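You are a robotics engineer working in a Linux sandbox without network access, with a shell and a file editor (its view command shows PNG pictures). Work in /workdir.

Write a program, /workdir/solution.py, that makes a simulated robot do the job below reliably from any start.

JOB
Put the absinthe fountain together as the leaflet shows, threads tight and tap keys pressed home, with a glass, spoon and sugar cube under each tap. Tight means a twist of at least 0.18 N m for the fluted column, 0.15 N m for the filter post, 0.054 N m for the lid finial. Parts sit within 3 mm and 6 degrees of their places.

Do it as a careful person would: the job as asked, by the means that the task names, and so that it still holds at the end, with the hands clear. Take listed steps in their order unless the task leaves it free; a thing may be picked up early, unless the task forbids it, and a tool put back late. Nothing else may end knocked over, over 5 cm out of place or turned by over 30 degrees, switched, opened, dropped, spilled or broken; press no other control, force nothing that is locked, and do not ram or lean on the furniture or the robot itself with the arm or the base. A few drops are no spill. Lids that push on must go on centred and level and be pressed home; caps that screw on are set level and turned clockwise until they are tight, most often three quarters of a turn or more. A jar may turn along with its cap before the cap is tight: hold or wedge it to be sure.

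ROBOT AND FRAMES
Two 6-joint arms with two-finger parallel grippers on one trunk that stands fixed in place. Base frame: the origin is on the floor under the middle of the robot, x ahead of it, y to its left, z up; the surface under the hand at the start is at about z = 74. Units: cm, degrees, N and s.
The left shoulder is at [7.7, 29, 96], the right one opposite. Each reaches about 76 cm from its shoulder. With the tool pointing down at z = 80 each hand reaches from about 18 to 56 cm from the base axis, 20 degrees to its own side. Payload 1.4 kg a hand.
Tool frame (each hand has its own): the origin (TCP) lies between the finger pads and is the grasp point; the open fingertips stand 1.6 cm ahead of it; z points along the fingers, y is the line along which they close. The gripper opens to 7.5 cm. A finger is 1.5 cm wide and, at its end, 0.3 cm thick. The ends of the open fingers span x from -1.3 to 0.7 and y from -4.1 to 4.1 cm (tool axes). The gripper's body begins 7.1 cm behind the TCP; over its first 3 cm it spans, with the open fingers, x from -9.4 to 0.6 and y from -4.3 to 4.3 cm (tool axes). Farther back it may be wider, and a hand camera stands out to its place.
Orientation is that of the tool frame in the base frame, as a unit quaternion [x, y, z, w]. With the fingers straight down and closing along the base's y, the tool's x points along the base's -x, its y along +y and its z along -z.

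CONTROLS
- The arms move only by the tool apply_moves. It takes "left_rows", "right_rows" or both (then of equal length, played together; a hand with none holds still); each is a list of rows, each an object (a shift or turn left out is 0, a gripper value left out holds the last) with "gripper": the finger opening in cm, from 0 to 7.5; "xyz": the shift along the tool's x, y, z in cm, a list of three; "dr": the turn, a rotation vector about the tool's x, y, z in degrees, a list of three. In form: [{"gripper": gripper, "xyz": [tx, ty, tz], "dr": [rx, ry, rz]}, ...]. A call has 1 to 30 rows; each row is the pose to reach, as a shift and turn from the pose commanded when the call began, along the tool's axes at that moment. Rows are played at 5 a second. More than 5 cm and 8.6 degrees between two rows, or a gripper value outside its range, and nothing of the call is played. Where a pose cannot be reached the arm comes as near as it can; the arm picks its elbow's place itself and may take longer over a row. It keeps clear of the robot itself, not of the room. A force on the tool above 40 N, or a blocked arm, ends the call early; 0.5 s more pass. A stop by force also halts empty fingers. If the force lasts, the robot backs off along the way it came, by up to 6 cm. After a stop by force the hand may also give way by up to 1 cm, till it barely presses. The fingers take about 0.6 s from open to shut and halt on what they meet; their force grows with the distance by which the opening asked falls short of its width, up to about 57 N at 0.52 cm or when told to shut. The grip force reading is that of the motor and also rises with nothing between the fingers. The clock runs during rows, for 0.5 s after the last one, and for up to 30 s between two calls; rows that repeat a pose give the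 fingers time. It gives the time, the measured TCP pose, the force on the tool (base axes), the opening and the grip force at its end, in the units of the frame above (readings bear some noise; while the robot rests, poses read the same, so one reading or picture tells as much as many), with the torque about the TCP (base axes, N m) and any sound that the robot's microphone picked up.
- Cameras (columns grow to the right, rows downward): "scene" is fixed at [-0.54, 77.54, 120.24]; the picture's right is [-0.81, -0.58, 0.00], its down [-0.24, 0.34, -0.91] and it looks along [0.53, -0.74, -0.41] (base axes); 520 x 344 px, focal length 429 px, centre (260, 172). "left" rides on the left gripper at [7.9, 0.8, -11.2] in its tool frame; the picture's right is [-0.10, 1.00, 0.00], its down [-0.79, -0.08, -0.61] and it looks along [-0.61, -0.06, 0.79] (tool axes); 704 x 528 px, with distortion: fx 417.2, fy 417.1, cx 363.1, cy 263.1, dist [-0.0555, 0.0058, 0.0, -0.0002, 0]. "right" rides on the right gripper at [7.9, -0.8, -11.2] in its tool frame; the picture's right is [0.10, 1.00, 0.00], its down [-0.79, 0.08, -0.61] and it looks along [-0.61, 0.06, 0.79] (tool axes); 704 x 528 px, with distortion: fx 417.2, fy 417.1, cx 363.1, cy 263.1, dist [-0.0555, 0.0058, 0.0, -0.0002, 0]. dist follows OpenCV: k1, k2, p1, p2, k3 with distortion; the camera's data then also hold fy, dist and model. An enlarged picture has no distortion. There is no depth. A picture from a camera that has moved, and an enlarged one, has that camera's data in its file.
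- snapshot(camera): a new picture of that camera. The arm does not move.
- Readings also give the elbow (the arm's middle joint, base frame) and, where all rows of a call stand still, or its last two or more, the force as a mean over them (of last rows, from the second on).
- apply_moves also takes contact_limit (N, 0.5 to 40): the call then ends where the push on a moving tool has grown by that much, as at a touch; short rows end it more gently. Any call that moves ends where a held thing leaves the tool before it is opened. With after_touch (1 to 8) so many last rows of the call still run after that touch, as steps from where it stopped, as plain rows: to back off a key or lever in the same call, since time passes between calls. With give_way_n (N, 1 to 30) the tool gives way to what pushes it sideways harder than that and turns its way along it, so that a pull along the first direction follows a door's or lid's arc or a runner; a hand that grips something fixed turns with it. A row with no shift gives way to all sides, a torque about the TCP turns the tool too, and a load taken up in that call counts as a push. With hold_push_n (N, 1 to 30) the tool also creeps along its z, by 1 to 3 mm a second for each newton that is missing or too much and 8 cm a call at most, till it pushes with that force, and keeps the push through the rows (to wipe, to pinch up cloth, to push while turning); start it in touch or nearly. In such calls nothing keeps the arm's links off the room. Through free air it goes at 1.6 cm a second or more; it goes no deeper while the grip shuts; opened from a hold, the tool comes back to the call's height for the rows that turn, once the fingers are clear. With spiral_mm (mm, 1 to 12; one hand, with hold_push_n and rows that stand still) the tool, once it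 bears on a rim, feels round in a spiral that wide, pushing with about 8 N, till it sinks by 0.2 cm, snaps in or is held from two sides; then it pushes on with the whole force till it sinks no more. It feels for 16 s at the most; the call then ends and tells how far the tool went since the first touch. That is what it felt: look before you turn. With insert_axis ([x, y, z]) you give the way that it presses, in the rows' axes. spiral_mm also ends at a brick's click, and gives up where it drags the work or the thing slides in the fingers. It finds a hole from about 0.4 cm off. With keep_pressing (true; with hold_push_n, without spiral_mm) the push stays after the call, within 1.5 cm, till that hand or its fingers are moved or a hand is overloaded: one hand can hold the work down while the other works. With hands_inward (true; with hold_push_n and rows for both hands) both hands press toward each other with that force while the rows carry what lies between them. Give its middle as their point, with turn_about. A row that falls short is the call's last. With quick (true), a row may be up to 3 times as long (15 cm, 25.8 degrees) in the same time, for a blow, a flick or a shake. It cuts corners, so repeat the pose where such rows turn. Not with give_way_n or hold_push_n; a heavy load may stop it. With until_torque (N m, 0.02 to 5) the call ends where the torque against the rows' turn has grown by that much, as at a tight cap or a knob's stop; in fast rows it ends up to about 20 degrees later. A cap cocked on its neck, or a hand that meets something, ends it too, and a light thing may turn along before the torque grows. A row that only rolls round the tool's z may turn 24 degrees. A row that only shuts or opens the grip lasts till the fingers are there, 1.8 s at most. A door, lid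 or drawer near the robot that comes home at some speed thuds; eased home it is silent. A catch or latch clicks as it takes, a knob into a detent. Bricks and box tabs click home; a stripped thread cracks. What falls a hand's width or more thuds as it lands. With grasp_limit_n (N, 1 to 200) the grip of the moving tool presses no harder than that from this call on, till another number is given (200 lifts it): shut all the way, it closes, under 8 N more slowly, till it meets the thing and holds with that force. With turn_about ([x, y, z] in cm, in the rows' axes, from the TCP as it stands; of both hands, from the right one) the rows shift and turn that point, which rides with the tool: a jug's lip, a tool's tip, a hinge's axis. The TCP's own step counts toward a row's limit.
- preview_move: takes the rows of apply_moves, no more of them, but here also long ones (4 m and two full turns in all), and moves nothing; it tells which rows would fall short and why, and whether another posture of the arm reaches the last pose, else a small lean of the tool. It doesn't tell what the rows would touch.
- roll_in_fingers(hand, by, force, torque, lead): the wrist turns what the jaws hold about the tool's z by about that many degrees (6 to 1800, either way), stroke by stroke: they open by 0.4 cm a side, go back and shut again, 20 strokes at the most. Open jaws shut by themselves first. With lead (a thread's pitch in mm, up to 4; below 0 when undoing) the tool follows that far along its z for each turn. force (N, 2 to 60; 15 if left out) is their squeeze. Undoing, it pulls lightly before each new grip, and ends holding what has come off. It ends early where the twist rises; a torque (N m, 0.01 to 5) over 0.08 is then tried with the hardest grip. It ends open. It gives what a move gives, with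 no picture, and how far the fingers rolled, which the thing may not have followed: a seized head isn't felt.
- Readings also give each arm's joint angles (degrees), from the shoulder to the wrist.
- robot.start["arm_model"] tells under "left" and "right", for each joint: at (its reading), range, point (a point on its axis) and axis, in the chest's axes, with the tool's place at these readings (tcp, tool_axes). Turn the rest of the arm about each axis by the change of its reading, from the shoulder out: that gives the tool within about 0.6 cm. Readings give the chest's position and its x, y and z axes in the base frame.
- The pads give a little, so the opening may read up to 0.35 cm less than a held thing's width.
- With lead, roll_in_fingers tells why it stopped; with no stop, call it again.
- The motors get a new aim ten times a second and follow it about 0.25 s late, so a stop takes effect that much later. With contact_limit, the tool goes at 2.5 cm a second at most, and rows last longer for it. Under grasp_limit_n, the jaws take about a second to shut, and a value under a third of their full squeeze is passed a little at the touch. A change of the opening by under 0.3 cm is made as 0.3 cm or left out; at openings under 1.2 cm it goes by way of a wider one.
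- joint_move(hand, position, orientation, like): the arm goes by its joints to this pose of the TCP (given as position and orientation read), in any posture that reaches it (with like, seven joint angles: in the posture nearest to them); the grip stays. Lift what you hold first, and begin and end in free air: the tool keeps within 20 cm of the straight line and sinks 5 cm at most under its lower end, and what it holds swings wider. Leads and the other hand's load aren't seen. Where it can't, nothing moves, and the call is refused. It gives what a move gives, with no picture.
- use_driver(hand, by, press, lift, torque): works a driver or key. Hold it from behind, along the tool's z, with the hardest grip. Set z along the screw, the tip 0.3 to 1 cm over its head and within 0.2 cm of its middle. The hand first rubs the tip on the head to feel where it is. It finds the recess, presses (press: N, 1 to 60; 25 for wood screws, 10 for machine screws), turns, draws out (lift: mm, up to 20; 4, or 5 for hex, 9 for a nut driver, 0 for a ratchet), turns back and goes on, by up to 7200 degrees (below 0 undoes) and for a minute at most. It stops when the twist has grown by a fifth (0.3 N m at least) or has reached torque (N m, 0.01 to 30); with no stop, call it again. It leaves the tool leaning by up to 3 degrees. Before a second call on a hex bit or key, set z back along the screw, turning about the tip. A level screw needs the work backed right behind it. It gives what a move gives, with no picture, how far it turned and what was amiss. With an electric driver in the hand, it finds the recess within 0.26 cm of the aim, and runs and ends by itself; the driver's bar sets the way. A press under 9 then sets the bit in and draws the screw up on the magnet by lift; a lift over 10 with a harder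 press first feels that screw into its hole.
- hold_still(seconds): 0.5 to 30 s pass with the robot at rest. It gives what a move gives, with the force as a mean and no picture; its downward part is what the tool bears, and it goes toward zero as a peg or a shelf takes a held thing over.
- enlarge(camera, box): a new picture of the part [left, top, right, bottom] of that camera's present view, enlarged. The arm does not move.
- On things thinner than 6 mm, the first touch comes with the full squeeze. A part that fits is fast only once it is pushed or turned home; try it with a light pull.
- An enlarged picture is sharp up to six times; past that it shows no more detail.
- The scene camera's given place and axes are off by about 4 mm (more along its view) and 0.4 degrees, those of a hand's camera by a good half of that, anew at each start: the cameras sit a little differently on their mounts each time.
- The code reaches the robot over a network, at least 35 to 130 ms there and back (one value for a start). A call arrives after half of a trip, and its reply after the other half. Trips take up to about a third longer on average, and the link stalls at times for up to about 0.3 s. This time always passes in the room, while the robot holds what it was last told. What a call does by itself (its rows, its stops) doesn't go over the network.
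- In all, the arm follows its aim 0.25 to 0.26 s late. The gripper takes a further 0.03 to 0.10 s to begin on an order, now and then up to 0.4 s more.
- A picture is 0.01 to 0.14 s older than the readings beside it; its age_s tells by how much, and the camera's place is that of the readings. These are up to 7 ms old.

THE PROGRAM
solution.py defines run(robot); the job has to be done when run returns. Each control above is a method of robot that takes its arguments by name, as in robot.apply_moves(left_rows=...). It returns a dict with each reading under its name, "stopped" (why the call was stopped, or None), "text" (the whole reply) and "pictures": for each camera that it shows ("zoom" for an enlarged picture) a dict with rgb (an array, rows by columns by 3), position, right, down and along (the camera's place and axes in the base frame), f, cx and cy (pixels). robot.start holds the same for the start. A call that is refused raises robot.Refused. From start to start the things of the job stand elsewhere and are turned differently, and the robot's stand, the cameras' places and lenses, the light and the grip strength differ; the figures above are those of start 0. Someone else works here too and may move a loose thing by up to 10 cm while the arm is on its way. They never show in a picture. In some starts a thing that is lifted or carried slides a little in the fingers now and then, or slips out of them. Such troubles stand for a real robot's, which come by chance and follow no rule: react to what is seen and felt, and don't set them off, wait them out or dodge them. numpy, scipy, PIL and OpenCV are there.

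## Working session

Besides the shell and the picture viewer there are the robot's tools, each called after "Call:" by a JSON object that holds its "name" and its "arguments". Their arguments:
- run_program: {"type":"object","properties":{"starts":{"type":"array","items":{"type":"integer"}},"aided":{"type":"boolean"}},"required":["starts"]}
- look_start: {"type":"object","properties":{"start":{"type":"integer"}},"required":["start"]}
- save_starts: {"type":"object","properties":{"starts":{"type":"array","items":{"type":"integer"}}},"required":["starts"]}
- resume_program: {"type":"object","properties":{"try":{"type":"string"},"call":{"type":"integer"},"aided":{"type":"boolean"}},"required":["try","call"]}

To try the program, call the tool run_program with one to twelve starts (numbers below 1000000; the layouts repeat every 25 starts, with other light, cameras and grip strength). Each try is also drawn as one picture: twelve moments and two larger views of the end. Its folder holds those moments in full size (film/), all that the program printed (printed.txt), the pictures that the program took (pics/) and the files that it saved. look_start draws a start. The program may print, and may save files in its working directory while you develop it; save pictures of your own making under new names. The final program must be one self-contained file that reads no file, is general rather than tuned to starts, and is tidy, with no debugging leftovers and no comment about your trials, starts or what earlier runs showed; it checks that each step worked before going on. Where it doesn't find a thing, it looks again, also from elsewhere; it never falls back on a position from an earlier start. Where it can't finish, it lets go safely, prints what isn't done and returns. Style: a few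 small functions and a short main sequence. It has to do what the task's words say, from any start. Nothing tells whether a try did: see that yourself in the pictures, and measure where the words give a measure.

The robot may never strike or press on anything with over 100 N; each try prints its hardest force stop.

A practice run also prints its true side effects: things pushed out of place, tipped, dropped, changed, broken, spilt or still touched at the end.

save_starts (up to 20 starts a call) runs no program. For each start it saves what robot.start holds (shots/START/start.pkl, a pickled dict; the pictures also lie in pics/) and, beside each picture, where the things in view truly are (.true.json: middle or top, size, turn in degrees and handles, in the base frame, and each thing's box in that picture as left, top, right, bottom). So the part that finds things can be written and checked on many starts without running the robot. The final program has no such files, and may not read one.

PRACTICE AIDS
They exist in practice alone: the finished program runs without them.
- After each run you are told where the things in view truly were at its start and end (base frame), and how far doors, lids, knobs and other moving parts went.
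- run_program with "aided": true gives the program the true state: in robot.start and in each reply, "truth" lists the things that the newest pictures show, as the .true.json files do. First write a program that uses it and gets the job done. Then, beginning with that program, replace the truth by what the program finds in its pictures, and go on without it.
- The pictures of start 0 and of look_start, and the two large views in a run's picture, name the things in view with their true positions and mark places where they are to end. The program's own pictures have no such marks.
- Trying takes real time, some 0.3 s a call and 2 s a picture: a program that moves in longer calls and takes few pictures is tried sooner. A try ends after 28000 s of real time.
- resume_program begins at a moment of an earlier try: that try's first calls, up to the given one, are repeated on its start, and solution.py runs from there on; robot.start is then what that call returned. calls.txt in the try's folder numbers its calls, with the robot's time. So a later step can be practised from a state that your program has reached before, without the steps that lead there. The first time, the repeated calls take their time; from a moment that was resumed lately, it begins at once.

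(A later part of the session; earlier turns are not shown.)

```bash
cd /workdir; cat src/h_find.py
```

```text
# ---------------------------------------------------------------- finding the things

CELL = 0.2
AREA = np.array([[12.0, -62.0], [90.0, 56.0]])


def table_grid(area, cell, z):
    """The middles of the cells that cover an area of the table, at a height over it."""
    x, y = np.meshgrid(*(np.arange(a, b, cell) for a, b in area.T), indexing="ij")
    return np.stack([x, y, np.full_like(x, TABLE + z)], -1)


def sample(picture, image, points):
    """An image's values where points of the room show in the picture, and whether they show there."""
    seen = apply(inv(picture.pose), points)
    at = picture.project(seen).astype(np.float32)
    shown = (seen[..., 2] > 3) & (cv2.remap(picture.free, at, None, cv2.INTER_NEAREST) > 0)
    return cv2.remap(image, at, None, cv2.INTER_LINEAR), shown


def largest(mask):
    count, labels, stats, _ = cv2.connectedComponentsWithStats(mask.astype(np.uint8))
    return labels == (1 + np.argmax(stats[1:, cv2.CC_STAT_AREA]) if count > 1 else -1)


def marble(picture):
    """The largest green patch."""
    r, g, b = cv2.blur(picture.rgb, (3, 3)).astype(np.float32).transpose(2, 0, 1) + 4
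    green = ((g > 1.1 * r) & (g > 1.04 * b) & (g * g > 1.22 * r * b)).astype(np.uint8)
    patch = largest(cv2.morphologyEx(green, cv2.MORPH_OPEN, np.ones((5, 5))))
    out = np.zeros(green.shape, np.float32)
    if patch.sum() > 1500:
        cv2.fillConvexPoly(out, cv2.convexHull(np.argwhere(patch)[:, ::-1]), 1)
    return out


def find_plinth(world, pictures):
    """Finds the plinth by its colour, and lets its outline give a first idea of the arms' errors."""
    cells, masks = table_grid(AREA, 1, 1.6), [marble(p) for p in pictures]
    green, shown = np.swapaxes([sample(p, m, cells) for p, m in zip(pictures, masks)], 0, 1)
    share = (green * shown).sum(0) / (shown.sum(0) + 2)
    patch = cells[largest(share > 0.45 * share.max())][:, :2]
    if len(patch) < 100:
        raise Failed("found no plinth")
    yaw = heading(np.linalg.eigh(np.cov(patch.T))[1][:, 1])
    plinth = Body(world.belief, "plinth", pose((*patch.mean(0), TABLE), (0, 0, yaw % 180)), [0, 0, 6, 3, 3, 0])
    outline = Shape(box((-15, 15), (-5.5, 5.5), (0, 1.6), 0.5, sharp=False), step=2)
    for picture, mask in sorted(zip(pictures, masks), key=lambda x: -x[1].sum() * x[0].pose[2, 3] ** 2):
        if mask.any():
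            world.recall(picture.postures)
            picture.find_slopes(mask, 2)
            world.measure(picture, plinth, shape=outline, least=0.25)
            picture.slopes = None
    return plinth


def edge_field(image):
    """How clear an edge is at each place, as a vector at twice its normal's angle."""
    gx, gy = (cv2.Sobel(image, cv2.CV_32F, *d) for d in ((0, 1), (1, 0)))
    xx, yy, xy = (np.einsum("ijk,ijk->ij", a, b) for a, b in ((gx, gx), (gy, gy), (gx, gy)))
    return np.dstack([xx - yy, 2 * xy]) / (xx + yy + 0.25)[..., None]


def ramp(value, low, high):
    return np.clip((value - low) / (high - low), 0, 1)


def rest_pose(kind, tilt=0, height=0):
    """A thing tilted by that much, with its middle over the origin and its lowest point at that height."""
    T = pose(turn=(tilt, 0, 0))
    middle = apply(T, SHAPES[kind].middle) * bool(tilt)
    return pose((-middle[0], -middle[1], height - apply(T, SHAPES[kind].cloud)[:, 2].min())) @ T


class TopView:
    """What several pictures agree on, as seen from above at some height over the table."""

    LEVELS = np.array([0.2, 0.8, 1.4, 2.0, 3.0, 4.2, 9.0, 10.5, 12.4])

    def __init__(self, pictures, area):
        self.pictures, self.area, self.layers = pictures, area, {}
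        self.cells = table_grid(area, CELL, 0)[..., :2]
        self.images = [cv2.GaussianBlur(np.log(p.rgb + np.float32(25)), (0, 0), 0.8) - p.camera.grey for p in pictures]
        r, g, b = self.gather(0.9, lambda image: image).transpose(2, 0, 1)
        self.colours = {"warm": ramp(g - b, 0.06, 0.22) * ramp(r - g, 0.5, 0.3) * ramp(r - g, -0.05, 0.04),
                        "green": ramp(g - r, 0.1, 0.4), "red": ramp(r - g, 0.3, 0.6),
                        "white": ramp(np.minimum(r, b) - 0.5 * abs(r - b), 0.05, 0.3),
                        "grey": ramp(abs(g) / 5 + abs(r - g) + abs(g - b), 0.16, 0.1)}

    def gather(self, z, feature):
        """The weighted mean over the pictures of some feature of their views of a level plane."""
        cells = table_grid(self.area, CELL, z)
        total = np.zeros_like(feature(np.zeros(cells.shape, np.float32)))
        weights = np.full(cells.shape[:2], 0.2, np.float32)
        for picture, image in zip(self.pictures, self.images):
            eye = picture.pose[:3, 3]
            part = tuple(slice(*np.clip((eye[k] + np.array([-52, 52]) - self.area[0, k]) / CELL, 0, None).astype(int))
                         for k in (0, 1))
            if min(cells[part].shape[:2]) > 2:
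                values, shown = sample(picture, image, cells[part])
                far = np.linalg.norm(cells[part] - eye, axis=-1)
                weight = np.float32(shown * np.minimum(1, 42 / far) ** 2 * ramp((eye[2] - TABLE - z) / far, 0.35, 0.65))
                total[part] += feature(values) * weight[..., None]
                weights[part] += weight
        return total / weights[..., None]

    def table(self):
        """The cells on or near the bare table top."""
        return cv2.dilate(cv2.erode(self.colours["grey"], np.ones((9, 9))), np.ones((71, 71))) > 0.5

    def edges(self, z):
        level = self.LEVELS[np.argmin(abs(self.LEVELS - z))]
        if level not in self.layers:
            self.layers[level] = cv2.split(cv2.GaussianBlur(self.gather(level, edge_field), (0, 0), 0.6))
        return self.layers[level]

    def match(self, shape, rest, colour, yaws):
        """For each cell: how well the shape fits there, and at which yaw."""
        points, runs = shape.edges(apply(inv(rest), 500 * UP))
        points, runs = apply(rest, points), runs @ rest[:3, :3].T
        level = (abs(runs[:, 2]) < 0.5) & (abs(points[:, 2:] - self.LEVELS).min(1) < 0.45)
        some = RNG.permutation(np.flatnonzero(level))[:90]
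        inner, outer = footprint(apply(rest, shape.cloud))
        best, turn = np.full(self.cells.shape[:2], -9, np.float32), np.zeros(self.cells.shape[:2])
        for yaw in yaws:
            score = np.zeros_like(best)
            for point, run in zip(apply(spin(yaw), points[some]), runs[some]):
                angle = np.radians(2 * (heading(run) + yaw + 90))
                for field, share in zip(self.edges(point[2]), (np.cos(angle), np.sin(angle))):
                    add_shifted(score, field, point, share / len(some))
            for group, sign in ((inner, 0.5), (outer, -0.5)) if colour else ():
                for point in apply(spin(yaw), group):
                    add_shifted(score, self.colours[colour], point, sign / len(group))
            turn[score > best] = yaw
            best = np.maximum(best, score)
        return best, turn


def add_shifted(total, field, offset, share):
    """Adds to each cell a share of the field's value at that offset from it."""
    steps = [int(round(d / CELL)) for d in offset[:2]]
    here, there = (tuple(slice(max(0, s * d), max(0, n + min(0, s * d))) for d, n in zip(steps, total.shape)) for s in (-1, 1))
    total[here] += np.float32(share) * field[there]


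def footprint(cloud):
    """Some points of the table under a cloud's low part, and some just beside it."""
    cloud = cloud[cloud[:, 2] < 5, :2]
    spots = RNG.uniform(cloud.min(0) - 1.2, cloud.max(0) + 1.2, (1500, 2))
    gaps, spots = cKDTree(cloud).query(spots)[0], np.pad(spots, ((0, 0), (0, 1)))
    return spots[gaps < 0.2][:30], spots[(gaps > 0.55) & (gaps < 1.2)][:30]


# How each kind of thing looks from above: its colour, its yaws, and the tilts and heights at which it rests.
LOOKS = {
    "leaflet": ("white", range(-24, 25, 3), [(0, 0)]), "rack": ("warm", range(0, 360, 6), [(0, 0)]),
    "rest": (None, [], []), "stand": (None, [], []), "spoon": (None, range(0, 360, 5), [(0, 1.5), (0, 0)]),
    "crosspiece": (None, range(0, 180, 3), [(0, 0)]), "gasket": ("red", [0], [(0, 1.4), (0, 0)]),
    "knop": ("green", [0], [(0, 0)]), "sugar": ("white", range(0, 90, 15), [(0, 0)]),
    "bowl": (None, [0], [(0, 0)]), "glass": (None, [0], [(0, 0)]), "saucer": (None, [0], [(0, 0)]),
    "lid": (None, [0], [(0, 0)]), "foot": (None, [0], [(0, 0)]), "post": ("warm", range(0, 360, 10), [(91, 0)]),
    "finial": ("warm", range(0, 360, 20), [(103, 0)]), "key": ("warm", range(0, 360, 15), [(104, 0)]),
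    "column": (None, range(0, 360, 6), [(0, 1.8), (0, 0), (90, 0), (90, 1.4)]),
}
# The things, in the order in which they are sought. Those in one group look alike.
GROUPS = [["leaflet"], ["rack"], ["spoon"] * 2, ["rest"], ["gasket"], ["stand"], ["knop"], ["crosspiece"], ["post"], ["bowl"],
          ["saucer"] * 2, ["sugar"] * 2, ["glass"] * 2, ["finial", "key", "key"], ["foot"], ["lid"], ["column"]]
# Things that are also sought by another that they lie on or under.
HINTS = {"rest": ("spoon", [(0, 2.7, -1.5), (0, -2.7, -1.5)]), "stand": ("gasket", [(0, 0, -1.4)]),
         "column": ("rack", [(7.3, 0, 1.8), (-7.3, 0, 1.8)])}
LOOSE = np.array([0.5, 0.5, 8, 0.5, 0.5, 0.05])


def spread_of(T):
    """How uncertain a resting thing's pose is, when it has just been found."""
    return LOOSE + (lean(T) > 30) * np.array([3, 3, 3, 0, 0, 0.08])


def points_of(thing):
    return apply(thing.pose, thing.shape.cloud[::len(thing.shape.cloud) // 150 + 1])


def best_views(pictures, shape, T, count):
    """The pictures that show most of a shape from nearest by."""
    points = apply(T, shape.cloud[::len(shape.cloud) // 40 + 1])
    worth = {p: sample(p, p.free, points[None])[1].mean() ** 2 / norm(p.pose[:3, 3] - points.mean(0)) for p in pictures}
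    return [p for p in sorted(pictures, key=worth.get, reverse=True)[:count] if worth[p] > 0.4 * max(worth.values())]


def likeness(world, pictures, shape, T, thing=None):
    """How well a shape at about T fits the pictures."""
    A = adjoint(pose(shape.middle) @ moved(inv(T), 0))
    cov, scores = A @ np.diag(np.square(spread_of(T) * 0.7)) @ A.T, []
    for p in best_views(pictures, shape, T, 3):
        blockers = [(t.shape, inv(p.pose) @ t.pose) for t in world.things if t is not thing]
        scores.append(Fit(p, shape, inv(p.pose) @ T, cov, blockers, rounds=2).score)
    return sum(scores) / (len(scores) + 0.2)


def candidates(view, kind, allowed, count):
    """The likeliest poses of a kind of thing, each with its score."""
    (colour, yaws, rests), out = LOOKS[kind], []
    for tilt, height in rests:
        rest = rest_pose(kind, tilt, height)
        scores, turns = view.match(SHAPES[kind], rest, colour, [0] if kind == "column" and not tilt else yaws)
        scores[~allowed] = -9
        least = 0.55 * scores.max()
        for _ in range(count):
            cell = np.unravel_index(np.argmax(scores), scores.shape)
            if scores[cell] < least:
                break
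            for yaw in range(0, 360, 30) if kind in ("key", "finial") else [0]:
                out.append((scores[cell], pose((*view.cells[cell], TABLE), (0, 0, turns[cell] + yaw)) @ rest))
            scores[np.linalg.norm(view.cells - view.cells[cell], axis=-1) < 2.5] = -9
    return out


def free_cells(view, things):
    """The cells that none of the things stands on."""
    taken = np.zeros(view.cells.shape[:2], np.uint8)
    for thing in things:
        points = apply(thing.pose, thing.shape.cloud)
        outline = cv2.convexHull(((points[:, 1::-1] - view.area[0, ::-1]) / CELL).astype(np.int32))
        cv2.fillConvexPoly(taken, outline, 1)
    return cv2.dilate(taken, np.ones((3, 3))) == 0


def seek(world, view, kinds, allowed):
    """The best places for some things, as (kind, pose, likeness)."""
    allowed = allowed & free_cells(view, [t for t in world.things if t.kind != {"spoon": "rest", "gasket": "stand"}.get(kinds[0])])
    options = [(score, kind, T) for kind in set(kinds) for score, T in candidates(view, kind, allowed, len(kinds) + 1)]
    clue, offsets = HINTS.get(kinds[0], (None, []))
    options += [(0.2, kinds[0], t.pose @ pose(p)) for t in world.things if t.kind == clue for p in offsets]
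    rated = [(likeness(world, view.pictures, SHAPES[kind], T), score, kind, T) for score, kind, T in options]
    found, wanted = [], list(kinds)
    for fit, score, kind, T in sorted(rated, key=lambda x: -x[0] - 0.5 * x[1]):
        middle = apply(T, SHAPES[kind].middle)
        if kind in wanted and all(norm(middle - apply(other, SHAPES[k].middle)) > 2 for k, other, _ in found):
            wanted.remove(kind)
            found.append((kind, T, fit))
    return found


def refine(world, pictures, things, count=5):
    """Measures things in the pictures that show them best."""
    views = {thing: best_views(pictures, thing.shape, thing.pose, count) for thing in things}
    for picture in pictures:
        world.recall(picture.postures)
        for thing in things:
            if picture in views[thing]:
                world.measure(picture, thing, 0.4)


def table_top(things):
    """The part of the table that the things stand on."""
    spots = np.concatenate([apply(t.pose, t.shape.cloud[::9]) * (1, 1, 0) for t in things])
    return Hull(np.r_[spots, spots + 200 * UP], 50)


def take_stock(world, pictures):
    """Finds all the things in the survey's pictures, and by them the errors of the arms and cameras."""
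    for picture in pictures:
        world.place(picture)
    plinth = world.plinth = find_plinth(world, pictures)
    world.things.append(plinth)
    refine(world, pictures, [plinth], len(pictures))
    cells = table_grid(plinth.position[:2] + [[-20], [20]], 1, 0)
    for picture in pictures:
        world.place(picture)
    for arm in world.arms:
        samples = [sample(p, p.rgb, cells) for p in pictures if p.camera is arm.camera]
        arm.camera.grey = np.log(np.median(np.concatenate([rgb[shown] for rgb, shown in samples]), 0) + 25).astype(np.float32)
    view = TopView(pictures, AREA)
    table = view.table()
    for kinds in GROUPS:
        allowed = table & (view.cells[..., 0] > plinth.position[0]) if kinds == ["leaflet"] else table
        for kind, T, _ in seek(world, view, kinds, allowed):
            thing = Body(world.belief, kind, T, np.zeros(6))
            thing.put(None, T, spread_of(T))
            world.things.append(thing)
    refine(world, pictures, world.things[1:])
    world.top = table_top(world.things)
    world.look([world.scene], [plinth], points_of(plinth))


def find_again(world, thing):
    """Looks for a thing round the place where it was last known, then all over the table. Other parts that have
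    gone from their places are sought with it."""
    for spot in (ground(thing.shape, thing.pose)[:3, 3], None):
        pictures = world.survey(spot)
        for picture in pictures:
            world.place(picture)
        shown = [t for t in world.loose if t is not thing and best_views(pictures, t.shape, t.pose, 3)[2:]]
        missing = [thing] + [t for t in shown if likeness(world, pictures, t.shape, t.pose, t) < 0.3]
        view, found = TopView(pictures, AREA), []
        for part in missing:
            near = np.linalg.norm(view.cells - part.position[:2], axis=-1) < (99 if spot is None and part is thing else 16)
            world.things.remove(part)
            for _, T, fit in seek(world, view, [part.kind], view.table() & near):
                if fit > 0.4:
                    part.put(None, T, spread_of(T))
                    found.append(part)
            world.things.append(part)
        refine(world, pictures, found)
        if thing in found:
            return
    raise Failed(f"can't find the {thing.kind}")
```

```bash
cd /workdir; cat src/k_plan.py
```

```text
# ---------------------------------------------------------------- choosing grips

class Hold:
    """One way to hold a part: a tool pose in its axes, with the fingertips `depth` beyond that pose's origin.

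    It serves for `use`: "fit" (up to the part's place), "move" (about the table) or "grab" (the same, but it
    may shift the part). The tool leaves it backward or `upward`. It may set the part down leaning by up to `tip`.
    """

    def __init__(self, T, cost, depth, width, squeeze, spare=2.0, upward=False, tip=0, use="fit"):
        self.pose = T @ pose((0.45 * depth - 0.22, 0, depth - 1.6))
        self.cost, self.width, self.squeeze, self.opening = cost, width, squeeze, min(WIDE, width + spare)
        self.upward, self.tip, self.use = upward, tip, use

    def fits(self, opening):
        """Whether fingers that have shut to that opening hold the part."""
        return abs(opening - self.width) < (1.6 if self.use == "grab" else 0.45) and opening > 0.2

    def away(self, T, distance=3.5):
        """The tool's pose T, drawn back from the part."""
        return rise(distance) @ T if self.upward else rise(0.15 * distance) @ T @ rise(-distance)


PITCHES = (-60, -52, -44, -35, -25, -18, -10, 0, 8, 14, 18, 22, 26, 30, 33, 36, 38, 40, 42, 44, 46, 48, 51, 55, 60, 66, 74, 84,
           96, 108, 118)


def holds(point, pitches, *details, yaws=(0,), leans=(0,), roll=0, cost=0, **more):
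    """Holds of a part at one point; pitches gives the least, the best and the greatest, leans turn round its x."""
    low, best, high = pitches
    return [Hold(pose(point, (aside, 0, 0)) @ aimed((0, 0, 0), yaw, pitch, roll),
                 cost + abs(pitch - best) / 50 + abs(wrap(yaw, 90)) / 80 + abs(aside) / 15, *details, **more)
            for pitch in PITCHES if low <= pitch <= high for yaw in yaws for aside in leans]


def grabs(height):
    """Holds of any small part from any side, in the axes of the table under it."""
    return [Hold(aimed(height * UP, yaw, pitch), 3 - pitch / 50, 0.5, 2.4, 8, use="grab")
            for pitch in PITCHES[15:25] for yaw in range(0, 360, 15)]


HOLDS = {
    "foot": holds((0, 0, 2.05), (33, 55, 84), 0.6, 2.6, 25),
    "column": holds((0, 0, 10.5), (0, 44, 60), 0.9, 2.8, 30) + holds((0, 0, 13.5), (14, 44, 66), 0.8, 0.76, 40, cost=4),
    "knop": holds((0, 0, 1.15), (36, 55, 84), 0.6, 3.2, 15),
    "crosspiece": holds((0, 0, 2.4), (33, 55, 84), 0.7, 3.4, 40, 1.6, yaws=(0, 18, -18, 33, -33))
    + holds((3.4, 0, 2.2), (60, 74, 96), 0.7, 0.7, 50, 1.3, yaws=[180], leans=(20, -20, 38, -38), use="move"),
    "gasket": holds((0, 0, 0.5), (36, 51, 84), 0.3, 3.6, 6),
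    "bowl": holds((0, 4.3, 8.4), (14, 36, 51), 1.0, 0.5, 25, 1.8, True, yaws=(0, 180)),
    "post": holds((0, 0, 7.2), (44, 51, 66), 0.5, 2.6, 30, 1.2, True) + holds((0, 0, 7.7), (36, 46, 46), 0.35, 2.6, 30, 1.0, True, cost=1)
    + holds((0, 0, 6.9), (-60, 22, 26), 0.6, 2.6, 30, use="move")
    + holds((0, 0, 6.9), (0, 0, 51), 0.6, 2.6, 30, roll=180, use="move"),
    "lid": holds((0, 0, 3.1), (30, 42, 74), 0.6, 1.8, 35, tip=6),
    "finial": holds((0, 0, 0.7), (-25, 14, 40), 0.6, 2.2, 20, 1.6) + grabs(1.2),
    "key": holds((0, 0, 2.25), (-25, 0, 18), 0.35, 2.3, 30, 1.6, yaws=[90]) + grabs(1.05),
    "saucer": holds((0, 0, 1.6), (33, 40, 74), 0.6, 5.8, 15, 1.4, tip=4),
    "glass": holds((0, 0, 7.5), (14, 22, 40), 1.2, 5.9, 12),
    "spoon": holds((8.2, 0, 0.1), (36, 51, 66), 0.7, 1.2, 20, yaws=[180])
    + holds((9, 0, 0.1), (60, 60, 84), 0.7, 1.3, 20, upward=True, yaws=[180], leans=(0, 12, -12, 22, -22), cost=0.4)
    + holds((8.2, 0, 0.1), (96, 96, 118), 0.7, 1.2, 20, upward=True, leans=(0, 12, -12, 22, -22), use="move"),
    "sugar": holds((-0.2, 0, 1.3), (33, 38, 74), 0.35, 1.6, 6, 1.6, tip=10) + grabs(1.2),
}
# The turns about their axes that leave things the same; the others are round.
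PERIODS = {"crosspiece": 180, "key": 180, "sugar": 90, "spoon": 360}
# The tilts at which parts may be put down on the table, if not just upright.
RESTS = {"post": (0, 91), "column": (0, 90), "finial": (103,), "key": (104,)}
Move = collections.namedtuple("Move", "merit thing arm hold grip place pose")


class Place:
    """A pose for a part in the axes of a base (None: the table); entry is the height at which the two first meet."""

    def __init__(self, base, seat, entry=0.0):
        self.base, self.seat, self.entry = base, seat, entry

    @property
    def pose(self):
        return self.seat if self.base is None else self.base.pose @ self.seat


def over_table(T, opening):
    """Tool poses, raised a little where the fingertips would meet the table."""
    tips = np.array([(x, y * opening / 2, 1.6, 1) for x in (0.75, -0.3) for y in (1, -1)])
    out = T.copy()
    out[..., 2, 3] += np.clip(TABLE + 0.1 - (T[..., 2, :] @ tips.T).min(-1), 0, 0.3)
    return out


def best_pose(space, hold, poses, costs, opening, lift):
    """At which of some tool poses it is best to be, to draw back and to lift, as (merit, index); None if at none."""
    poses = over_table(poses, opening)
    q = space.arm.postures(np.array([poses, hold.away(poses), rise(lift) @ poses]))
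    slack, best = space.arm.slack(q).min(0), None
    bounds = 0.7 * np.log((2 + np.clip(slack, 0, 23)) / 25) - 0.004 * abs(q[0, :, 4] - 90) - costs
    for i in sorted(np.flatnonzero(slack > 1), key=lambda i: -bounds[i]):
        room = 1.2
        for posture, width in zip(q[:, i], (opening, opening, hold.width)):
            if room > 0.2 and (best is None or bounds[i] + np.log(room / 1.2) > best[0]):
                room = min(room, space.room(posture, [width]))
        if room > 0.2 and (best is None or bounds[i] + np.log(room / 1.2) > best[0]):
            best = bounds[i] + np.log(room / 1.2), i
    return best


def leaning(shape, hold, angle):
    """A held part, leaning by that angle with the tool and with its lowest point as low as before."""
    T = pose(turn=hold.pose[:3, 1] * angle)
    return rise(-apply(T, shape.cloud)[:, 2].min()) @ T if angle else T


def ground(shape, T):
    """The table under the middle of a thing at T, turned as the thing is."""
    return pose((*apply(T, shape.middle)[:2], TABLE), (0, 0, heading(T[:3, 2 if lean(T) > 30 else 0])))


def whim(thing):
    """Some chance in the choices for a thing, so that what went wrong isn't tried the same way again."""
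    return RNG.normal(0, 0.2 * min(thing.mishaps, 3))


def ways(spaces, thing, T, choices, lift=2.5, last=False):
    """For each (arm, hold) that can have a thing at about T: the merit, and the thing's pose in T's axes."""
    out, spins = {}, np.array([spin(turn) for turn in range(0, 360, PERIODS.get(thing.kind, 8))])
    for arm, hold in choices:
        if thing.kind == "post" and hold.use == "fit" and lean(T) > 30:
            continue  # too short a grip to lift it level
        turns = (inv(T) @ ground(thing.shape, T))[None] if hold.use == "grab" else spins
        tips = [0, -0.5, -1] if last and hold.tip else [0]
        poses = np.concatenate([turns @ leaning(thing.shape, hold, tip * hold.tip) for tip in tips])
        best = best_pose(spaces[arm], hold, T @ poses @ hold.pose, (hold.cost - np.repeat(tips, len(turns))) / 2,
                         hold.width + 0.9 if last else hold.opening, lift)
        if best:
            out[arm, hold] = best[0] + whim(thing), poses[best[1]]
    return out


def free_places(world, thing):
    """Places where a thing can be put down for a while: on the table, not behind the plinth; a spoon on a glass."""
    others = np.concatenate([apply(t.pose, t.shape.cloud) for t in world.things if t is not thing])
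    tree, spots, places = cKDTree(others[:, :2]), table_grid(AREA, 2, 0).reshape(-1, 3), []
    if thing.kind == "spoon":
        glasses = [t for t in world.things if t.kind == "glass" and t not in [u.parent for u in world.things if u is not thing]]
        places = [Place(glass, thing.place.seat @ spin(turn)) for glass in glasses for turn in range(0, 360, 15)]
        return [p for p in places if np.linalg.norm(others - apply(p.pose, (9, 0, 0)), axis=1).min() > 4]
    beside, before, _ = apply(inv(world.plinth.pose), spots).T
    spots = spots[(world.top.gap(spots) < 0) & (before > 4 - abs(beside)) & (np.linalg.norm(spots - thing.position, axis=1) > 5)]
    reach = np.min([abs(np.linalg.norm((spots - arm.origin[:3, 3])[:, :2], axis=1) - 42) for arm in world.arms], 0)
    worth = np.minimum(tree.query(spots[:, :2])[0], 6) - 0.15 * reach - 0.05 * abs(spots[:, 1])
    for _ in range(14 if thing.kind in RESTS else 24):
        spot = spots[np.argmax(worth)]
        worth[np.linalg.norm(spots - spot, axis=1) < 6] = -99
        places += [Place(None, pose(spot, (0, 0, yaw)) @ rest_pose(thing.kind, tilt)) for tilt in RESTS.get(thing.kind, [0])
                   for yaw in range(0, 360 if tilt else PERIODS.get(thing.kind, 1), 30)]
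    return [p for p in places if tree.query(apply(p.seat, thing.shape.cloud[::5])[:, :2])[0].min() > 2]


def lift_of(thing):
    """How far a thing has to be lifted to be free."""
    return thing.place.entry + 0.6 if thing.parent is thing.place.base else 2.5


def spaces_for(world, touching, ignoring=()):
    return {arm: Space(arm, touching=touching, postures=(), ignoring=ignoring) for arm in world.arms}


def plan_move(world, thing, direct=True, ignoring=()):
    """The first move on a thing's best way to its place, with up to two stops (or at least one) for a new grip."""
    goal, spaces = thing.place, spaces_for(world, [thing], ignoring)
    choices = list(itertools.product(world.arms, HOLDS[thing.kind]))
    start = ways(spaces_for(world, [thing, thing.parent], ignoring), thing, thing.pose, choices, lift_of(thing))
    end = ways(spaces_for(world, [thing, goal.base], ignoring), thing, goal.pose,
               [key for key in choices if key[1].use == "fit"], goal.entry + 0.5, True)
    onward, moves = {key: (value, goal, X) for key, (value, X) in end.items()}, []
    for count in range(3):
        moves += [Move(start[key][0] + value, thing, *key, start[key][1] @ key[1].pose, place, X @ inv(start[key][1]))
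                  for key, (value, place, X) in onward.items() if key in start and (direct or count)]
        if count == 2 or not start or any(move.merit > (-3, -8)[count] for move in moves):
            return max(moves, key=lambda move: move.merit, default=None)
        later = dict(sorted(onward.items(), key=lambda x: -x[1][0])[:24])
        worth = {stop: max((value + later[key][0] - 1.5 for key, (value, _) in ways(spaces, thing, stop.pose, later).items()),
                           default=-99) for stop in free_places(world, thing)}
        wanted, onward = sorted(start, key=lambda key: -start[key][0])[:24], {}
        wanted += [key for key in choices if key[1].use != "grab" and key not in wanted and count == 0]
        for stop in [stop for stop in sorted(worth, key=worth.get, reverse=True)[:24] if worth[stop] > -99]:
            for key, (value, X) in ways(spaces, thing, stop.pose, wanted).items():
                if key not in onward or value + worth[stop] > onward[key][0]:
                    onward[key] = value + worth[stop], stop, X


def next_move(world, thing, direct=True):
    """The next move of a thing toward its place or, if another part is on it or in the way, of that part."""
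    for load in world.things:
        if load.parent is thing:
            return next_move(world, load, False)
    move, others = plan_move(world, thing, direct), [t for t in world.loose if t is not thing]
    if move is None or move.merit < -7:
        free = plan_move(world, thing, direct, others)
        if free and others and (move is None or free.merit > move.merit + 2):
            tools = [thing.pose @ free.grip, free.place.pose @ free.pose @ free.grip]
            tree = cKDTree(np.concatenate([apply(X, shape.cloud) for T in tools for near in (T, free.hold.away(T))
                                           for shape, X in free.arm.bodywork(free.arm.solve(near))]))
            move = plan_move(world, min(others, key=lambda t: tree.query(points_of(t))[0].min()), False) or move
    if move is None:
        raise Failed(f"found no way to move the {thing.kind}")
    return move


def shut_off(world, thing):
    """Whether the parts that come before a thing will make it hard to reach."""
    earlier = world.loose[:world.loose.index(thing)]
    was = [(t.parent, t.local) for t in earlier]
    for t in earlier:
        t.parent, t.local = t.place.base, t.place.seat
    spaces = spaces_for(world, [thing], [t for t in world.loose if t not in earlier + [thing]])
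    found = ways(spaces, thing, thing.pose, itertools.product(world.arms, HOLDS[thing.kind]))
    for t, (parent, local) in zip(earlier, was):
        t.parent, t.local = parent, local
    return bool(earlier) and all(value + hold.cost / 2 < -1.2 for (_, hold), (value, _) in found.items())


def lookouts(arm, point):
    """Tool poses from which the hand's camera sees a point, each with the direction in which it looks."""
    for yaw, slope, far in itertools.product(range(-120, 121, 15), (12, 25, 40), (26, 34, 42)):
        sight = aimed(point, yaw, slope)[:3, 2]
        T = aimed((0, 0, 0), yaw, slope + 24)
        yield moved(T, point - far * sight - (T @ arm.camera.local)[:3, 3]), sight


def watch(world, worker, point, tools):
    """Takes the other arm out of the way of some tool poses, to where it sees a point from aside of the first."""
    arm, postures = worker.other, [q for q in map(worker.solve, tools) if q is not None]
    space, ahead = Space(arm, postures=postures), unit(point - (tools[0] @ worker.camera.local)[:3, 3])
    solids = [(t.shape, t.pose) for t in world.things if t.kind == "leaflet"] + worker.bodywork(postures[0])
    spots = point + circle(1.2, n=8)[:-1]

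    def worth(T):
        q, camera = arm.solve(T), T @ arm.camera.local
        if q is None or arm.slack(q) < 2 or space.room(q) < 4:
            return 0
        seen = arm.camera.lens.project(apply(inv(camera), point))
        hidden = np.any([shape.hides(apply(inv(X), spots), apply(inv(X), camera[:3, 3])) for shape, X in solids], 0)
        sight = point - camera[:3, 3]
        return ((0.1 + norm(np.cross(unit(sight), ahead))) * (1 - hidden.mean()) * (30 / norm(sight)) ** 0.4
                * (0.6 + 0.4 * norm(unit(sight)[:2])) * (40 < seen[0] < 660 and 40 < seen[1] < 260))

    rated = sorted(((worth(T), T) for T, _ in lookouts(arm, point)), key=lambda x: -x[0])
    if worth(arm.tool.pose) > 0.85 * rated[0][0]:
        return
    for attempt, T in enumerate([T for value, T in rated[:1] + rated[:40:5] if value > 0.3]):
        with contextlib.suppress(Failed):
            return arm.travel(T, 0)
        with contextlib.suppress(Failed):
            world.park(arm if attempt else worker)
    world.park(arm)
```

```bash
cd /workdir; cat src/m_hands.py src/r_job.py
```

```text
# ---------------------------------------------------------------- picking and placing

# How far above their seats the threads and tapers catch.
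CATCH = {"column": 0.5, "post": 0.6, "finial": 0.4, "key": 0.5}
SEEN = 0.33


def unsettle(base):
    """Allows for the shift of a base that lies loose, after work on it."""
    if base.kind in ("crosspiece", "lid", "saucer", "glass", "spoon"):
        base.loosen([0.2, 0.2, 1.5, 0.08, 0.08, 0.02] if base.kind != "crosspiece" else [0.1, 0.1, 1.5, 0, 0, 0])


def inspect(world, cameras, thing):
    """Measures a thing and what it stands on; gives how well it fitted."""
    return world.look(cameras, [t for t in (thing.parent, thing) if t in world.things], points_of(thing))[thing]


def confirm(world, arm, thing):
    """Measures a thing from both hands, and makes sure that it is there."""
    if inspect(world, [arm.camera, arm.other.camera], thing) < SEEN:
        raise Lost(thing, f"the {thing.kind} is not where it should be")


def reach_for(world, arm, thing, hold, grip):
    """Puts the open fingers round a thing. The tool follows what is seen of its place and heading."""
    planned, under = thing.pose @ grip, ground(thing.shape, thing.pose)

    def target():
        T = ground(thing.shape, thing.pose) @ inv(under) @ planned
        return over_table(moved(T, apply(thing.pose, grip[:3, 3])), hold.opening)

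    arm.travel(hold.away(planned), hold.opening)
    if thing.parent is None:
        thing.loosen([0, 0, 2, 0.15, 0.15, 0])
    confirm(world, arm, thing)
    arm.hold = hold
    arm.settle(hold.away(target(), 2), near=0.2, tries=3)
    inspect(world, [arm.camera], thing)
    arm.settle(target(), near=0.12, tries=3)


def draw_back(arm, opening):
    """Opens the fingers, and takes them away from what they are round."""
    hold, arm.hold, arm.held = arm.hold, None, None
    arm.follow([arm.tool.angles])
    arm.grip(opening)
    arm.glide(hold.away(arm.tool.pose), 0.7)


def pick(world, move):
    """Takes a thing and lifts it."""
    thing, arm, hold, lift = move.thing, move.arm, move.hold, lift_of(move.thing)
    reach_for(world, arm, thing, hold, move.grip)
    with contextlib.suppress(Lost):  # the thing may swing round as the fingers shut
        arm.grip(0, hold.squeeze)
    arm.grip(0, rows=1)
    if not hold.fits(arm.opening):
        raise Lost(thing, f"missed the {thing.kind}")
    thing.hand_over(arm.tool)
    thing.loosen([1.5, 1.5, 2, 0.08, 0.15, 0.08])
    arm.held, arm.move = thing, move
    arm.glide(rise(lift) @ arm.tool.pose, 0.5)
    if hold.use != "grab":
        inspect(world, [arm.camera], thing)


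def align(world, arm, place, seat, height, near):
    """Brings the held thing to that height over its seat."""
    thing, cameras = arm.held, [arm.camera, arm.other.camera, world.scene]
    for _ in range(5):
        spot, radius = apply(place.pose, place.entry * UP), np.clip(thing.shape.cloud[:, 1].max(), 1.6, 5)
        scores = world.look(cameras, [place.base, thing], np.r_[spot + circle(radius, 2.2, n=12), spot + circle(radius, -1.5, n=12)])
        if scores[place.base] < 0.25 and world.scene in cameras:
            confirm(world, arm, place.base)
        if scores[thing] < SEEN + 0.05 * (not thing.shape.clear):
            thing.loosen([6, 6, 6, 0.4, 0.1, 0.4])
            continue
        above, cameras = place.pose @ rise(height) @ seat, cameras[:2]
        miss = apply(inv(above), thing.position)
        if norm(miss[:2]) < near and abs(miss[2]) < 0.2 and norm(turn_of(inv(above) @ thing.pose)) < 1.2:
            return
        arm.settle(above @ inv(thing.local), thing.local[:3, 3], near * 0.7)


def height_over(place, seat, thing):
    return (inv(place.pose) @ thing.pose)[2, 3] - seat[2, 3]


def lower(arm, place, seat, height, push=0, step=0.25):
    """Lowers the held thing to that height over its seat; gives the height that it got to."""
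    arm.slide(place.pose @ rise(height) @ seat @ inv(arm.held.local), step, push)
    return height_over(place, seat, arm.held)


def feel_round(arm, place, seat, radius):
    """Slides the held thing in a spiral over what it rests on, pressing lightly."""
    t = np.linspace(0, 1, 29)[1:]
    height, turns = height_over(place, seat, arm.held) - 0.3, 6 * np.pi * t ** 0.8
    path = [arm.solve(place.pose @ pose((r * np.cos(a), r * np.sin(a), height)) @ seat @ inv(arm.held.local))
            for r, a in zip(radius * np.minimum(0.3 + t, 5 - 5 * t), turns)]
    arm.follow([q for q in path if q is not None])


def insert(world, arm, place, seat):
    """Threads the held thing onto its place, or sets it on it; seat is its pose in the place's axes."""
    thing, entry = arm.held, place.entry
    stop = CATCH.get(thing.kind, 0)
    first, inside = max(entry - 0.7, stop - 0.15), max(entry - 0.35, stop + 0.2)
    arm.travel(place.pose @ rise(entry + 0.5) @ seat @ inv(thing.local))
    thing.loosen([2, 2, 2, 0.15, 0.1, 0.15])
    unsettle(place.base)
    for _ in range(4):
        align(world, arm, place, seat, entry + 0.35, 0.07)
        for radius in (0.3, 0.55, None):
            if lower(arm, place, seat, first) < inside or entry == 0:
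                if any(lower(arm, place, seat, stop, push, 0.4) < stop + 0.2 for push in ((0.7, 2, 4) if entry else [0])):
                    return
            if radius:
                feel_round(arm, place, seat, radius)
        arm.glide(place.pose @ rise(entry + 0.4) @ seat @ inv(thing.local), 0.4)
        thing.loosen([1, 1, 1, 0.08, 0.06, 0.08])
    raise Failed(f"the {thing.kind} does not go in")


def set_down(arm, T):
    """Sets the held thing down on the table, at that pose."""
    goal = T @ inv(arm.held.local)
    arm.travel(rise(2) @ goal)
    arm.settle(rise(0.5) @ goal, near=0.15, tries=3)
    arm.slide(rise(-0.15) @ goal, 0.2)


def deliver(world, arm, place, seat):
    """Puts the held thing at a place, lets go of it and sees where it has come to rest."""
    thing, hold, base = arm.held, arm.hold, place.base
    if base is None:
        set_down(arm, place.pose @ seat)
        thing.put(None, place.seat, spread_of(place.seat) * (1, 1, 1, 0.5, 0.5, 1))
    else:
        insert(world, arm, place, seat)
        thing.put(base, place.seat @ rise(CATCH.get(thing.kind, 0)), [1.2, 1.2, 3, 0.15, 0.15, 0.15])
        unsettle(base)
    draw_back(arm, min(WIDE, arm.opening + 0.9))
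    if hold.use == "grab":
        raise Lost(thing, f"the {thing.kind} may have rolled")
    confirm(world, arm, thing)


def carry(world, move):
    """Makes one planned move."""
    thing, arm, place = move.thing, move.arm, move.place
    goal = place.pose @ move.pose @ move.grip
    tools = [rise(place.entry) @ goal, goal, thing.pose @ move.grip]
    watch(world, arm, apply(place.pose, place.entry * UP), tools + [move.hold.away(T) for T in tools])
    pick(world, move)
    deliver(world, arm, place, move.pose)


def put_aside(world, arm):
    """Puts the held thing down at the best free place that its grip allows."""
    thing, hold = arm.held, arm.hold
    spaces = spaces_for(world, [thing])
    options = [(value, place, X) for place in free_places(world, thing)
               for value, X in ways(spaces, thing, place.pose, [(arm, hold)]).values()]
    if not options:
        raise Failed(f"found no room for the {thing.kind}")
    _, place, X = max(options, key=lambda option: option[0])
    world.park(arm.other)
    deliver(world, arm, place, X @ hold.pose @ inv(arm.move.grip))


# ---------------------------------------------------------------- screwing and pressing

# Each thread's pitch, the twist at which to stop, the squeeze that bears it, and the push on the part.
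# The push on the finial keeps the lid from turning with it.
THREADS = {"column": (0.125, 0.27, 45, 1), "post": (0.125, 0.22, 40, 1), "finial": (0.1, 0.09, 35, 10)}


def plan_strokes(world, thing):
    """The arm, the hold and the widest free arc of headings (clockwise) for turning a part on its thread."""
    spaces, turns, plans = spaces_for(world, [thing, thing.place.base]), np.arange(360, -360, -6), []
    spins = np.array([spin(turn) for turn in turns[:60]])
    for arm, hold in itertools.product(world.arms, [h for h in HOLDS[thing.kind] if h.use == "fit" and h.width > 2]):
        poses = thing.place.pose @ spins @ hold.pose
        q = arm.postures(np.array([poses, rise(1.2) @ poses, hold.away(rise(1) @ poses)]))
        free = [slack > 4 and spaces[arm].room(posture, [hold.width + 0.8]) > 0.3
                for posture, slack in zip(q[0], arm.slack(q[:2]).min(0))]
        for ok, run in itertools.groupby(range(120), lambda i: free[i % 60]):
            run = list(run)
            cut = max(0, len(run) - 23) // 2
            arc = turns[run[cut:len(run) - cut]]
            if ok and len(arc) > 3 and arm.slack(q[2, run[len(run) // 2] % 60]) > 2:
                plans.append((np.log(len(arc)) + 0.02 * cut - hold.cost / 2 + whim(thing), arm, hold, arc))
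    if not plans:
        raise Failed(f"can't reach the {thing.kind} to turn it")
    return max(plans, key=lambda plan: plan[0])[1:]


def arc_path(arm, thing, arc):
    path = [arm.solve(thing.pose @ spin(turn) @ arm.hold.pose) for turn in arc]
    if any(q is None for q in path):
        raise Failed(f"can't reach the {thing.kind} to turn it")
    return path


def stroke(arm, thing, arc, squeeze, push, **limit):
    """Turns a part through an arc, or till it resists, and comes back with open fingers. Gives the angle turned."""
    path, end = arc_path(arm, thing, arc), len(arc) - 1
    arm.follow(path[:1], push, 0, True, grasp_limit_n=squeeze)
    if not arm.hold.fits(arm.opening):
        raise Failed(f"missed the {thing.kind}")
    try:
        arm.follow(path[1:] + path[-1:] * 2, [push] * end + [0, 0], **limit)
    except Resisted:
        end = np.argmin(np.linalg.norm(path - arm.tool.angles, axis=1))
    arm.follow(path[end::-1] + path[:1], 0, arm.hold.width + 0.8, True)
    arm.trim(path[0])
    return arc[0] - arc[end]


def screw(world, thing):
    """Turns a part till it has gone all the way down and resists with more than the twist that makes it tight."""
    (pitch, torque, squeeze, push), place = THREADS[thing.kind], thing.place
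    arm, hold, arc = plan_strokes(world, thing)
    tools = [thing.pose @ spin(turn) @ hold.pose for turn in np.roll(np.linspace(arc[0], arc[-1], 5), 3)]
    watch(world, arm, thing.position, tools + [hold.away(T) for T in tools])
    reach_for(world, arm, thing, hold, spin(arc[len(arc) // 2]) @ hold.pose)
    arm.follow(arc_path(arm, thing, arc[len(arc) // 2::-1]), 0, hold.width + 0.8, True)
    gap = height_over(place, np.eye(4), thing)
    for _ in range(int(2.5 * CATCH[thing.kind] / pitch) + 3):
        turned, resists = 0, False
        while turned < 300 and not resists:
            angle = stroke(arm, thing, arc, squeeze, push, until_torque=torque)
            turned, resists = turned + angle, angle < arc[0] - arc[-1]
            thing.local = rise(-min(max(gap, 0), pitch * angle / 360)) @ thing.local
        thing.put(place.base, rise(height_over(place, np.eye(4), thing)) @ place.seat, [0.3, 0.3, 0, 0.03, 0.03, 0.1])
        unsettle(place.base)
        inspect(world, [arm.other.camera, arm.camera], thing)
        before, gap = gap, height_over(place, np.eye(4), thing)
        if resists and gap < 0.15:
            stroke(arm, thing, arc[:4], squeeze, push)
            arm.follow(arc_path(arm, thing, arc[:len(arc) // 2 + 1]))
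            return draw_back(arm, arm.opening)
        if before - gap < 0.4 * pitch:
            squeeze, push = min(1.15 * squeeze, 60), min(1.15 * push, 16)
    raise Failed(f"the {thing.kind} does not come tight")


# A key goes home when it is squeezed together with the spout under it.
PINCHES = [Hold(aimed(0.9 * UP, yaw, 0, roll), 0, 0.7, 4.7, 36, 2.4) for yaw in range(0, 180, 10) for roll in (90, -90)]


def press_home(world, key):
    """Presses a key into its tap, till it snaps in or the fingers tell that it is all the way down."""
    options = ways(spaces_for(world, [key, key.parent]), key, key.pose, itertools.product(world.arms, PINCHES), 0)
    if not options:
        raise Failed("can't reach the key to press it")
    (arm, hold), (_, X) = max(options.items(), key=lambda option: option[1][0])
    tool = key.pose @ X @ hold.pose
    watch(world, arm, key.position, [tool, hold.away(tool)])
    reach_for(world, arm, key, hold, rise(-0.2) @ X @ hold.pose)
    if not any("snap" in arm.grip(0, squeeze, rows=6)["text"] or 4.3 < arm.opening < 4.6 for squeeze in (hold.squeeze, 60)):
        raise Failed("the key does not go home")
    draw_back(arm, hold.opening)
    key.put(key.parent, key.place.seat, [0.3, 0.3, 3, 0.03, 0.03, 0.15])
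    confirm(world, arm, key)


# ---------------------------------------------------------------- the job

# The leaflet's steps: the part, what it goes on, its height on that, and how far above that the two first meet.
LEAFLET = [("foot", "plinth", 1.6, 3.4), ("column", "plinth", 3.8, 1.2), ("knop", "column", 10.8, 6.8),
           ("crosspiece", "column", 12.4, 5.2), ("gasket", "column", 15.4, 2.2), ("bowl", "column", 15.9, 1.7),
           ("post", "column", 16.3, 1.3), ("lid", "bowl", 8.4, 0.6), ("finial", "lid", 3.4, 1.0),
           ("key", "crosspiece", 1.8, 1.2), ("saucer", "plinth", 1.1, 0.5), ("glass", "saucer", 0.3, 1.1),
           ("spoon", "glass", 10.5, 0.0), ("sugar", "spoon", 0.2, 0.0)]
SETTING = ("saucer", "glass", "spoon", "sugar")
TAP = 10


def assign_places(world):
    """Gives each part its place, and lists the parts in the leaflet's order; of a pair, the left one comes first."""
    def all_of(kind):
        return sorted((t for t in world.things if t.kind == kind), key=lambda t: -t.position[1])

    world.loose = []
    for kind, base, height, entry in LEAFLET:
        parts, bases = all_of(kind), all_of(base)
        offsets = (TAP, -TAP) if len(parts) > len(bases) else (0, 0)
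        for part, base, offset in zip(parts, bases * 2, offsets):
            part.place = Place(base, pose((offset, 0, height), (0, 0, 90 * (kind == "spoon"))), entry)
            world.loose.append(part)
    world.parts = list(world.loose)


def in_place(part, share=0.6):
    """Whether a part is at its place, within a share of the 3 mm and 6 degrees allowed. What a pin guides gets more room."""
    T = inv(part.place.pose) @ part.pose
    yaw = wrap(heading(T[:3, 0]), PERIODS[part.kind]) if part.kind in PERIODS else 0
    aside, above = norm(T[:2, 3]) / (1 if part.kind in SETTING else 2.5), T[2, 3] - 1.5 * CATCH.get(part.kind, 0)
    return part.parent is part.place.base and max(aside / 0.3, above / 0.4, np.hypot(lean(T), yaw) / 6) < share


def centre(world, place):
    """Shifts a place halfway from its base's middle to the spot under the tap, so that small errors don't add up."""
    T = inv(world.plinth.pose) @ place.base.pose
    x, _, z = apply(T, place.seat[2, 3] * UP)
    place.seat[:2, 3] = np.clip(apply(inv(T), (np.copysign(TAP, x), 0, z))[:2] / 2, -0.12, 0.12)


def fetch(world, part):
    """One move toward having a part at a place from which it can be taken later."""
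    move = next_move(world, part, False)
    carry(world, move)
    return move.thing is part


def mount(world, part):
    """One step toward having a part at its place and fastened. Gives whether it is so."""
    if not in_place(part):
        if part.kind in SETTING[1:]:
            centre(world, part.place)
        carry(world, next_move(world, part))
        return False
    if part.kind in THREADS:
        screw(world, part)
    if part.kind == "key":
        press_home(world, part)
    return True


def free_hands(world):
    """Puts down what the hands hold, and takes them clear."""
    for arm in world.arms:
        if arm.held:
            put_aside(world, arm)
        elif arm.hold:
            draw_back(arm, arm.hold.opening)


def recover(world, mishap):
    """Makes good a step that went wrong, and what goes wrong in doing so."""
    lost = []
    for _ in range(4):
        print("Trouble:", mishap)
        thing = getattr(mishap, "thing", None)
        if thing:
            lost += [thing] * (thing not in lost)
            for arm in world.arms:
                if arm.held is thing:
                    arm.held = None
                    thing.put(None, ground(thing.shape, thing.pose), LOOSE)
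        try:
            free_hands(world)
            while lost:
                find_again(world, lost[0])
                lost.pop(0)
            return
        except Failed as another:
            mishap = another
    raise mishap


def persist(world, step, part):
    """Repeats a step for a part till it tells that it is done."""
    for _ in range(12):
        try:
            if step(world, part):
                return
        except Failed as mishap:
            part.mishaps += 1
            recover(world, mishap)
    raise Failed(f"gave up on the {part.kind}")


def assemble(world):
    """Mounts the parts in order. Those of the table setting that are seen to have shifted are set again."""
    for _ in range(len(world.parts) + 8):
        if world.loose:
            persist(world, mount, world.loose[0])
            world.loose = [part for part in world.parts if part in world.loose[1:]
                           or part.kind in SETTING and not in_place(part, 0.85)]


def run(robot):
    world = World(robot)
    try:
        world.wake()
        take_stock(world, world.survey())
        assign_places(world)
        for part in world.parts:
            if shut_off(world, part):
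                persist(world, fetch, part)
        assemble(world)
    except (Failed, robot.Refused) as reason:
        print("Stopped:", reason)
    for arm in world.arms:
        with contextlib.suppress(Failed):
            free_hands(world)
            world.park(arm)
    print("Not done: " + ", ".join(part.kind for part in world.loose) if world.loose else "The fountain is ready.")
```

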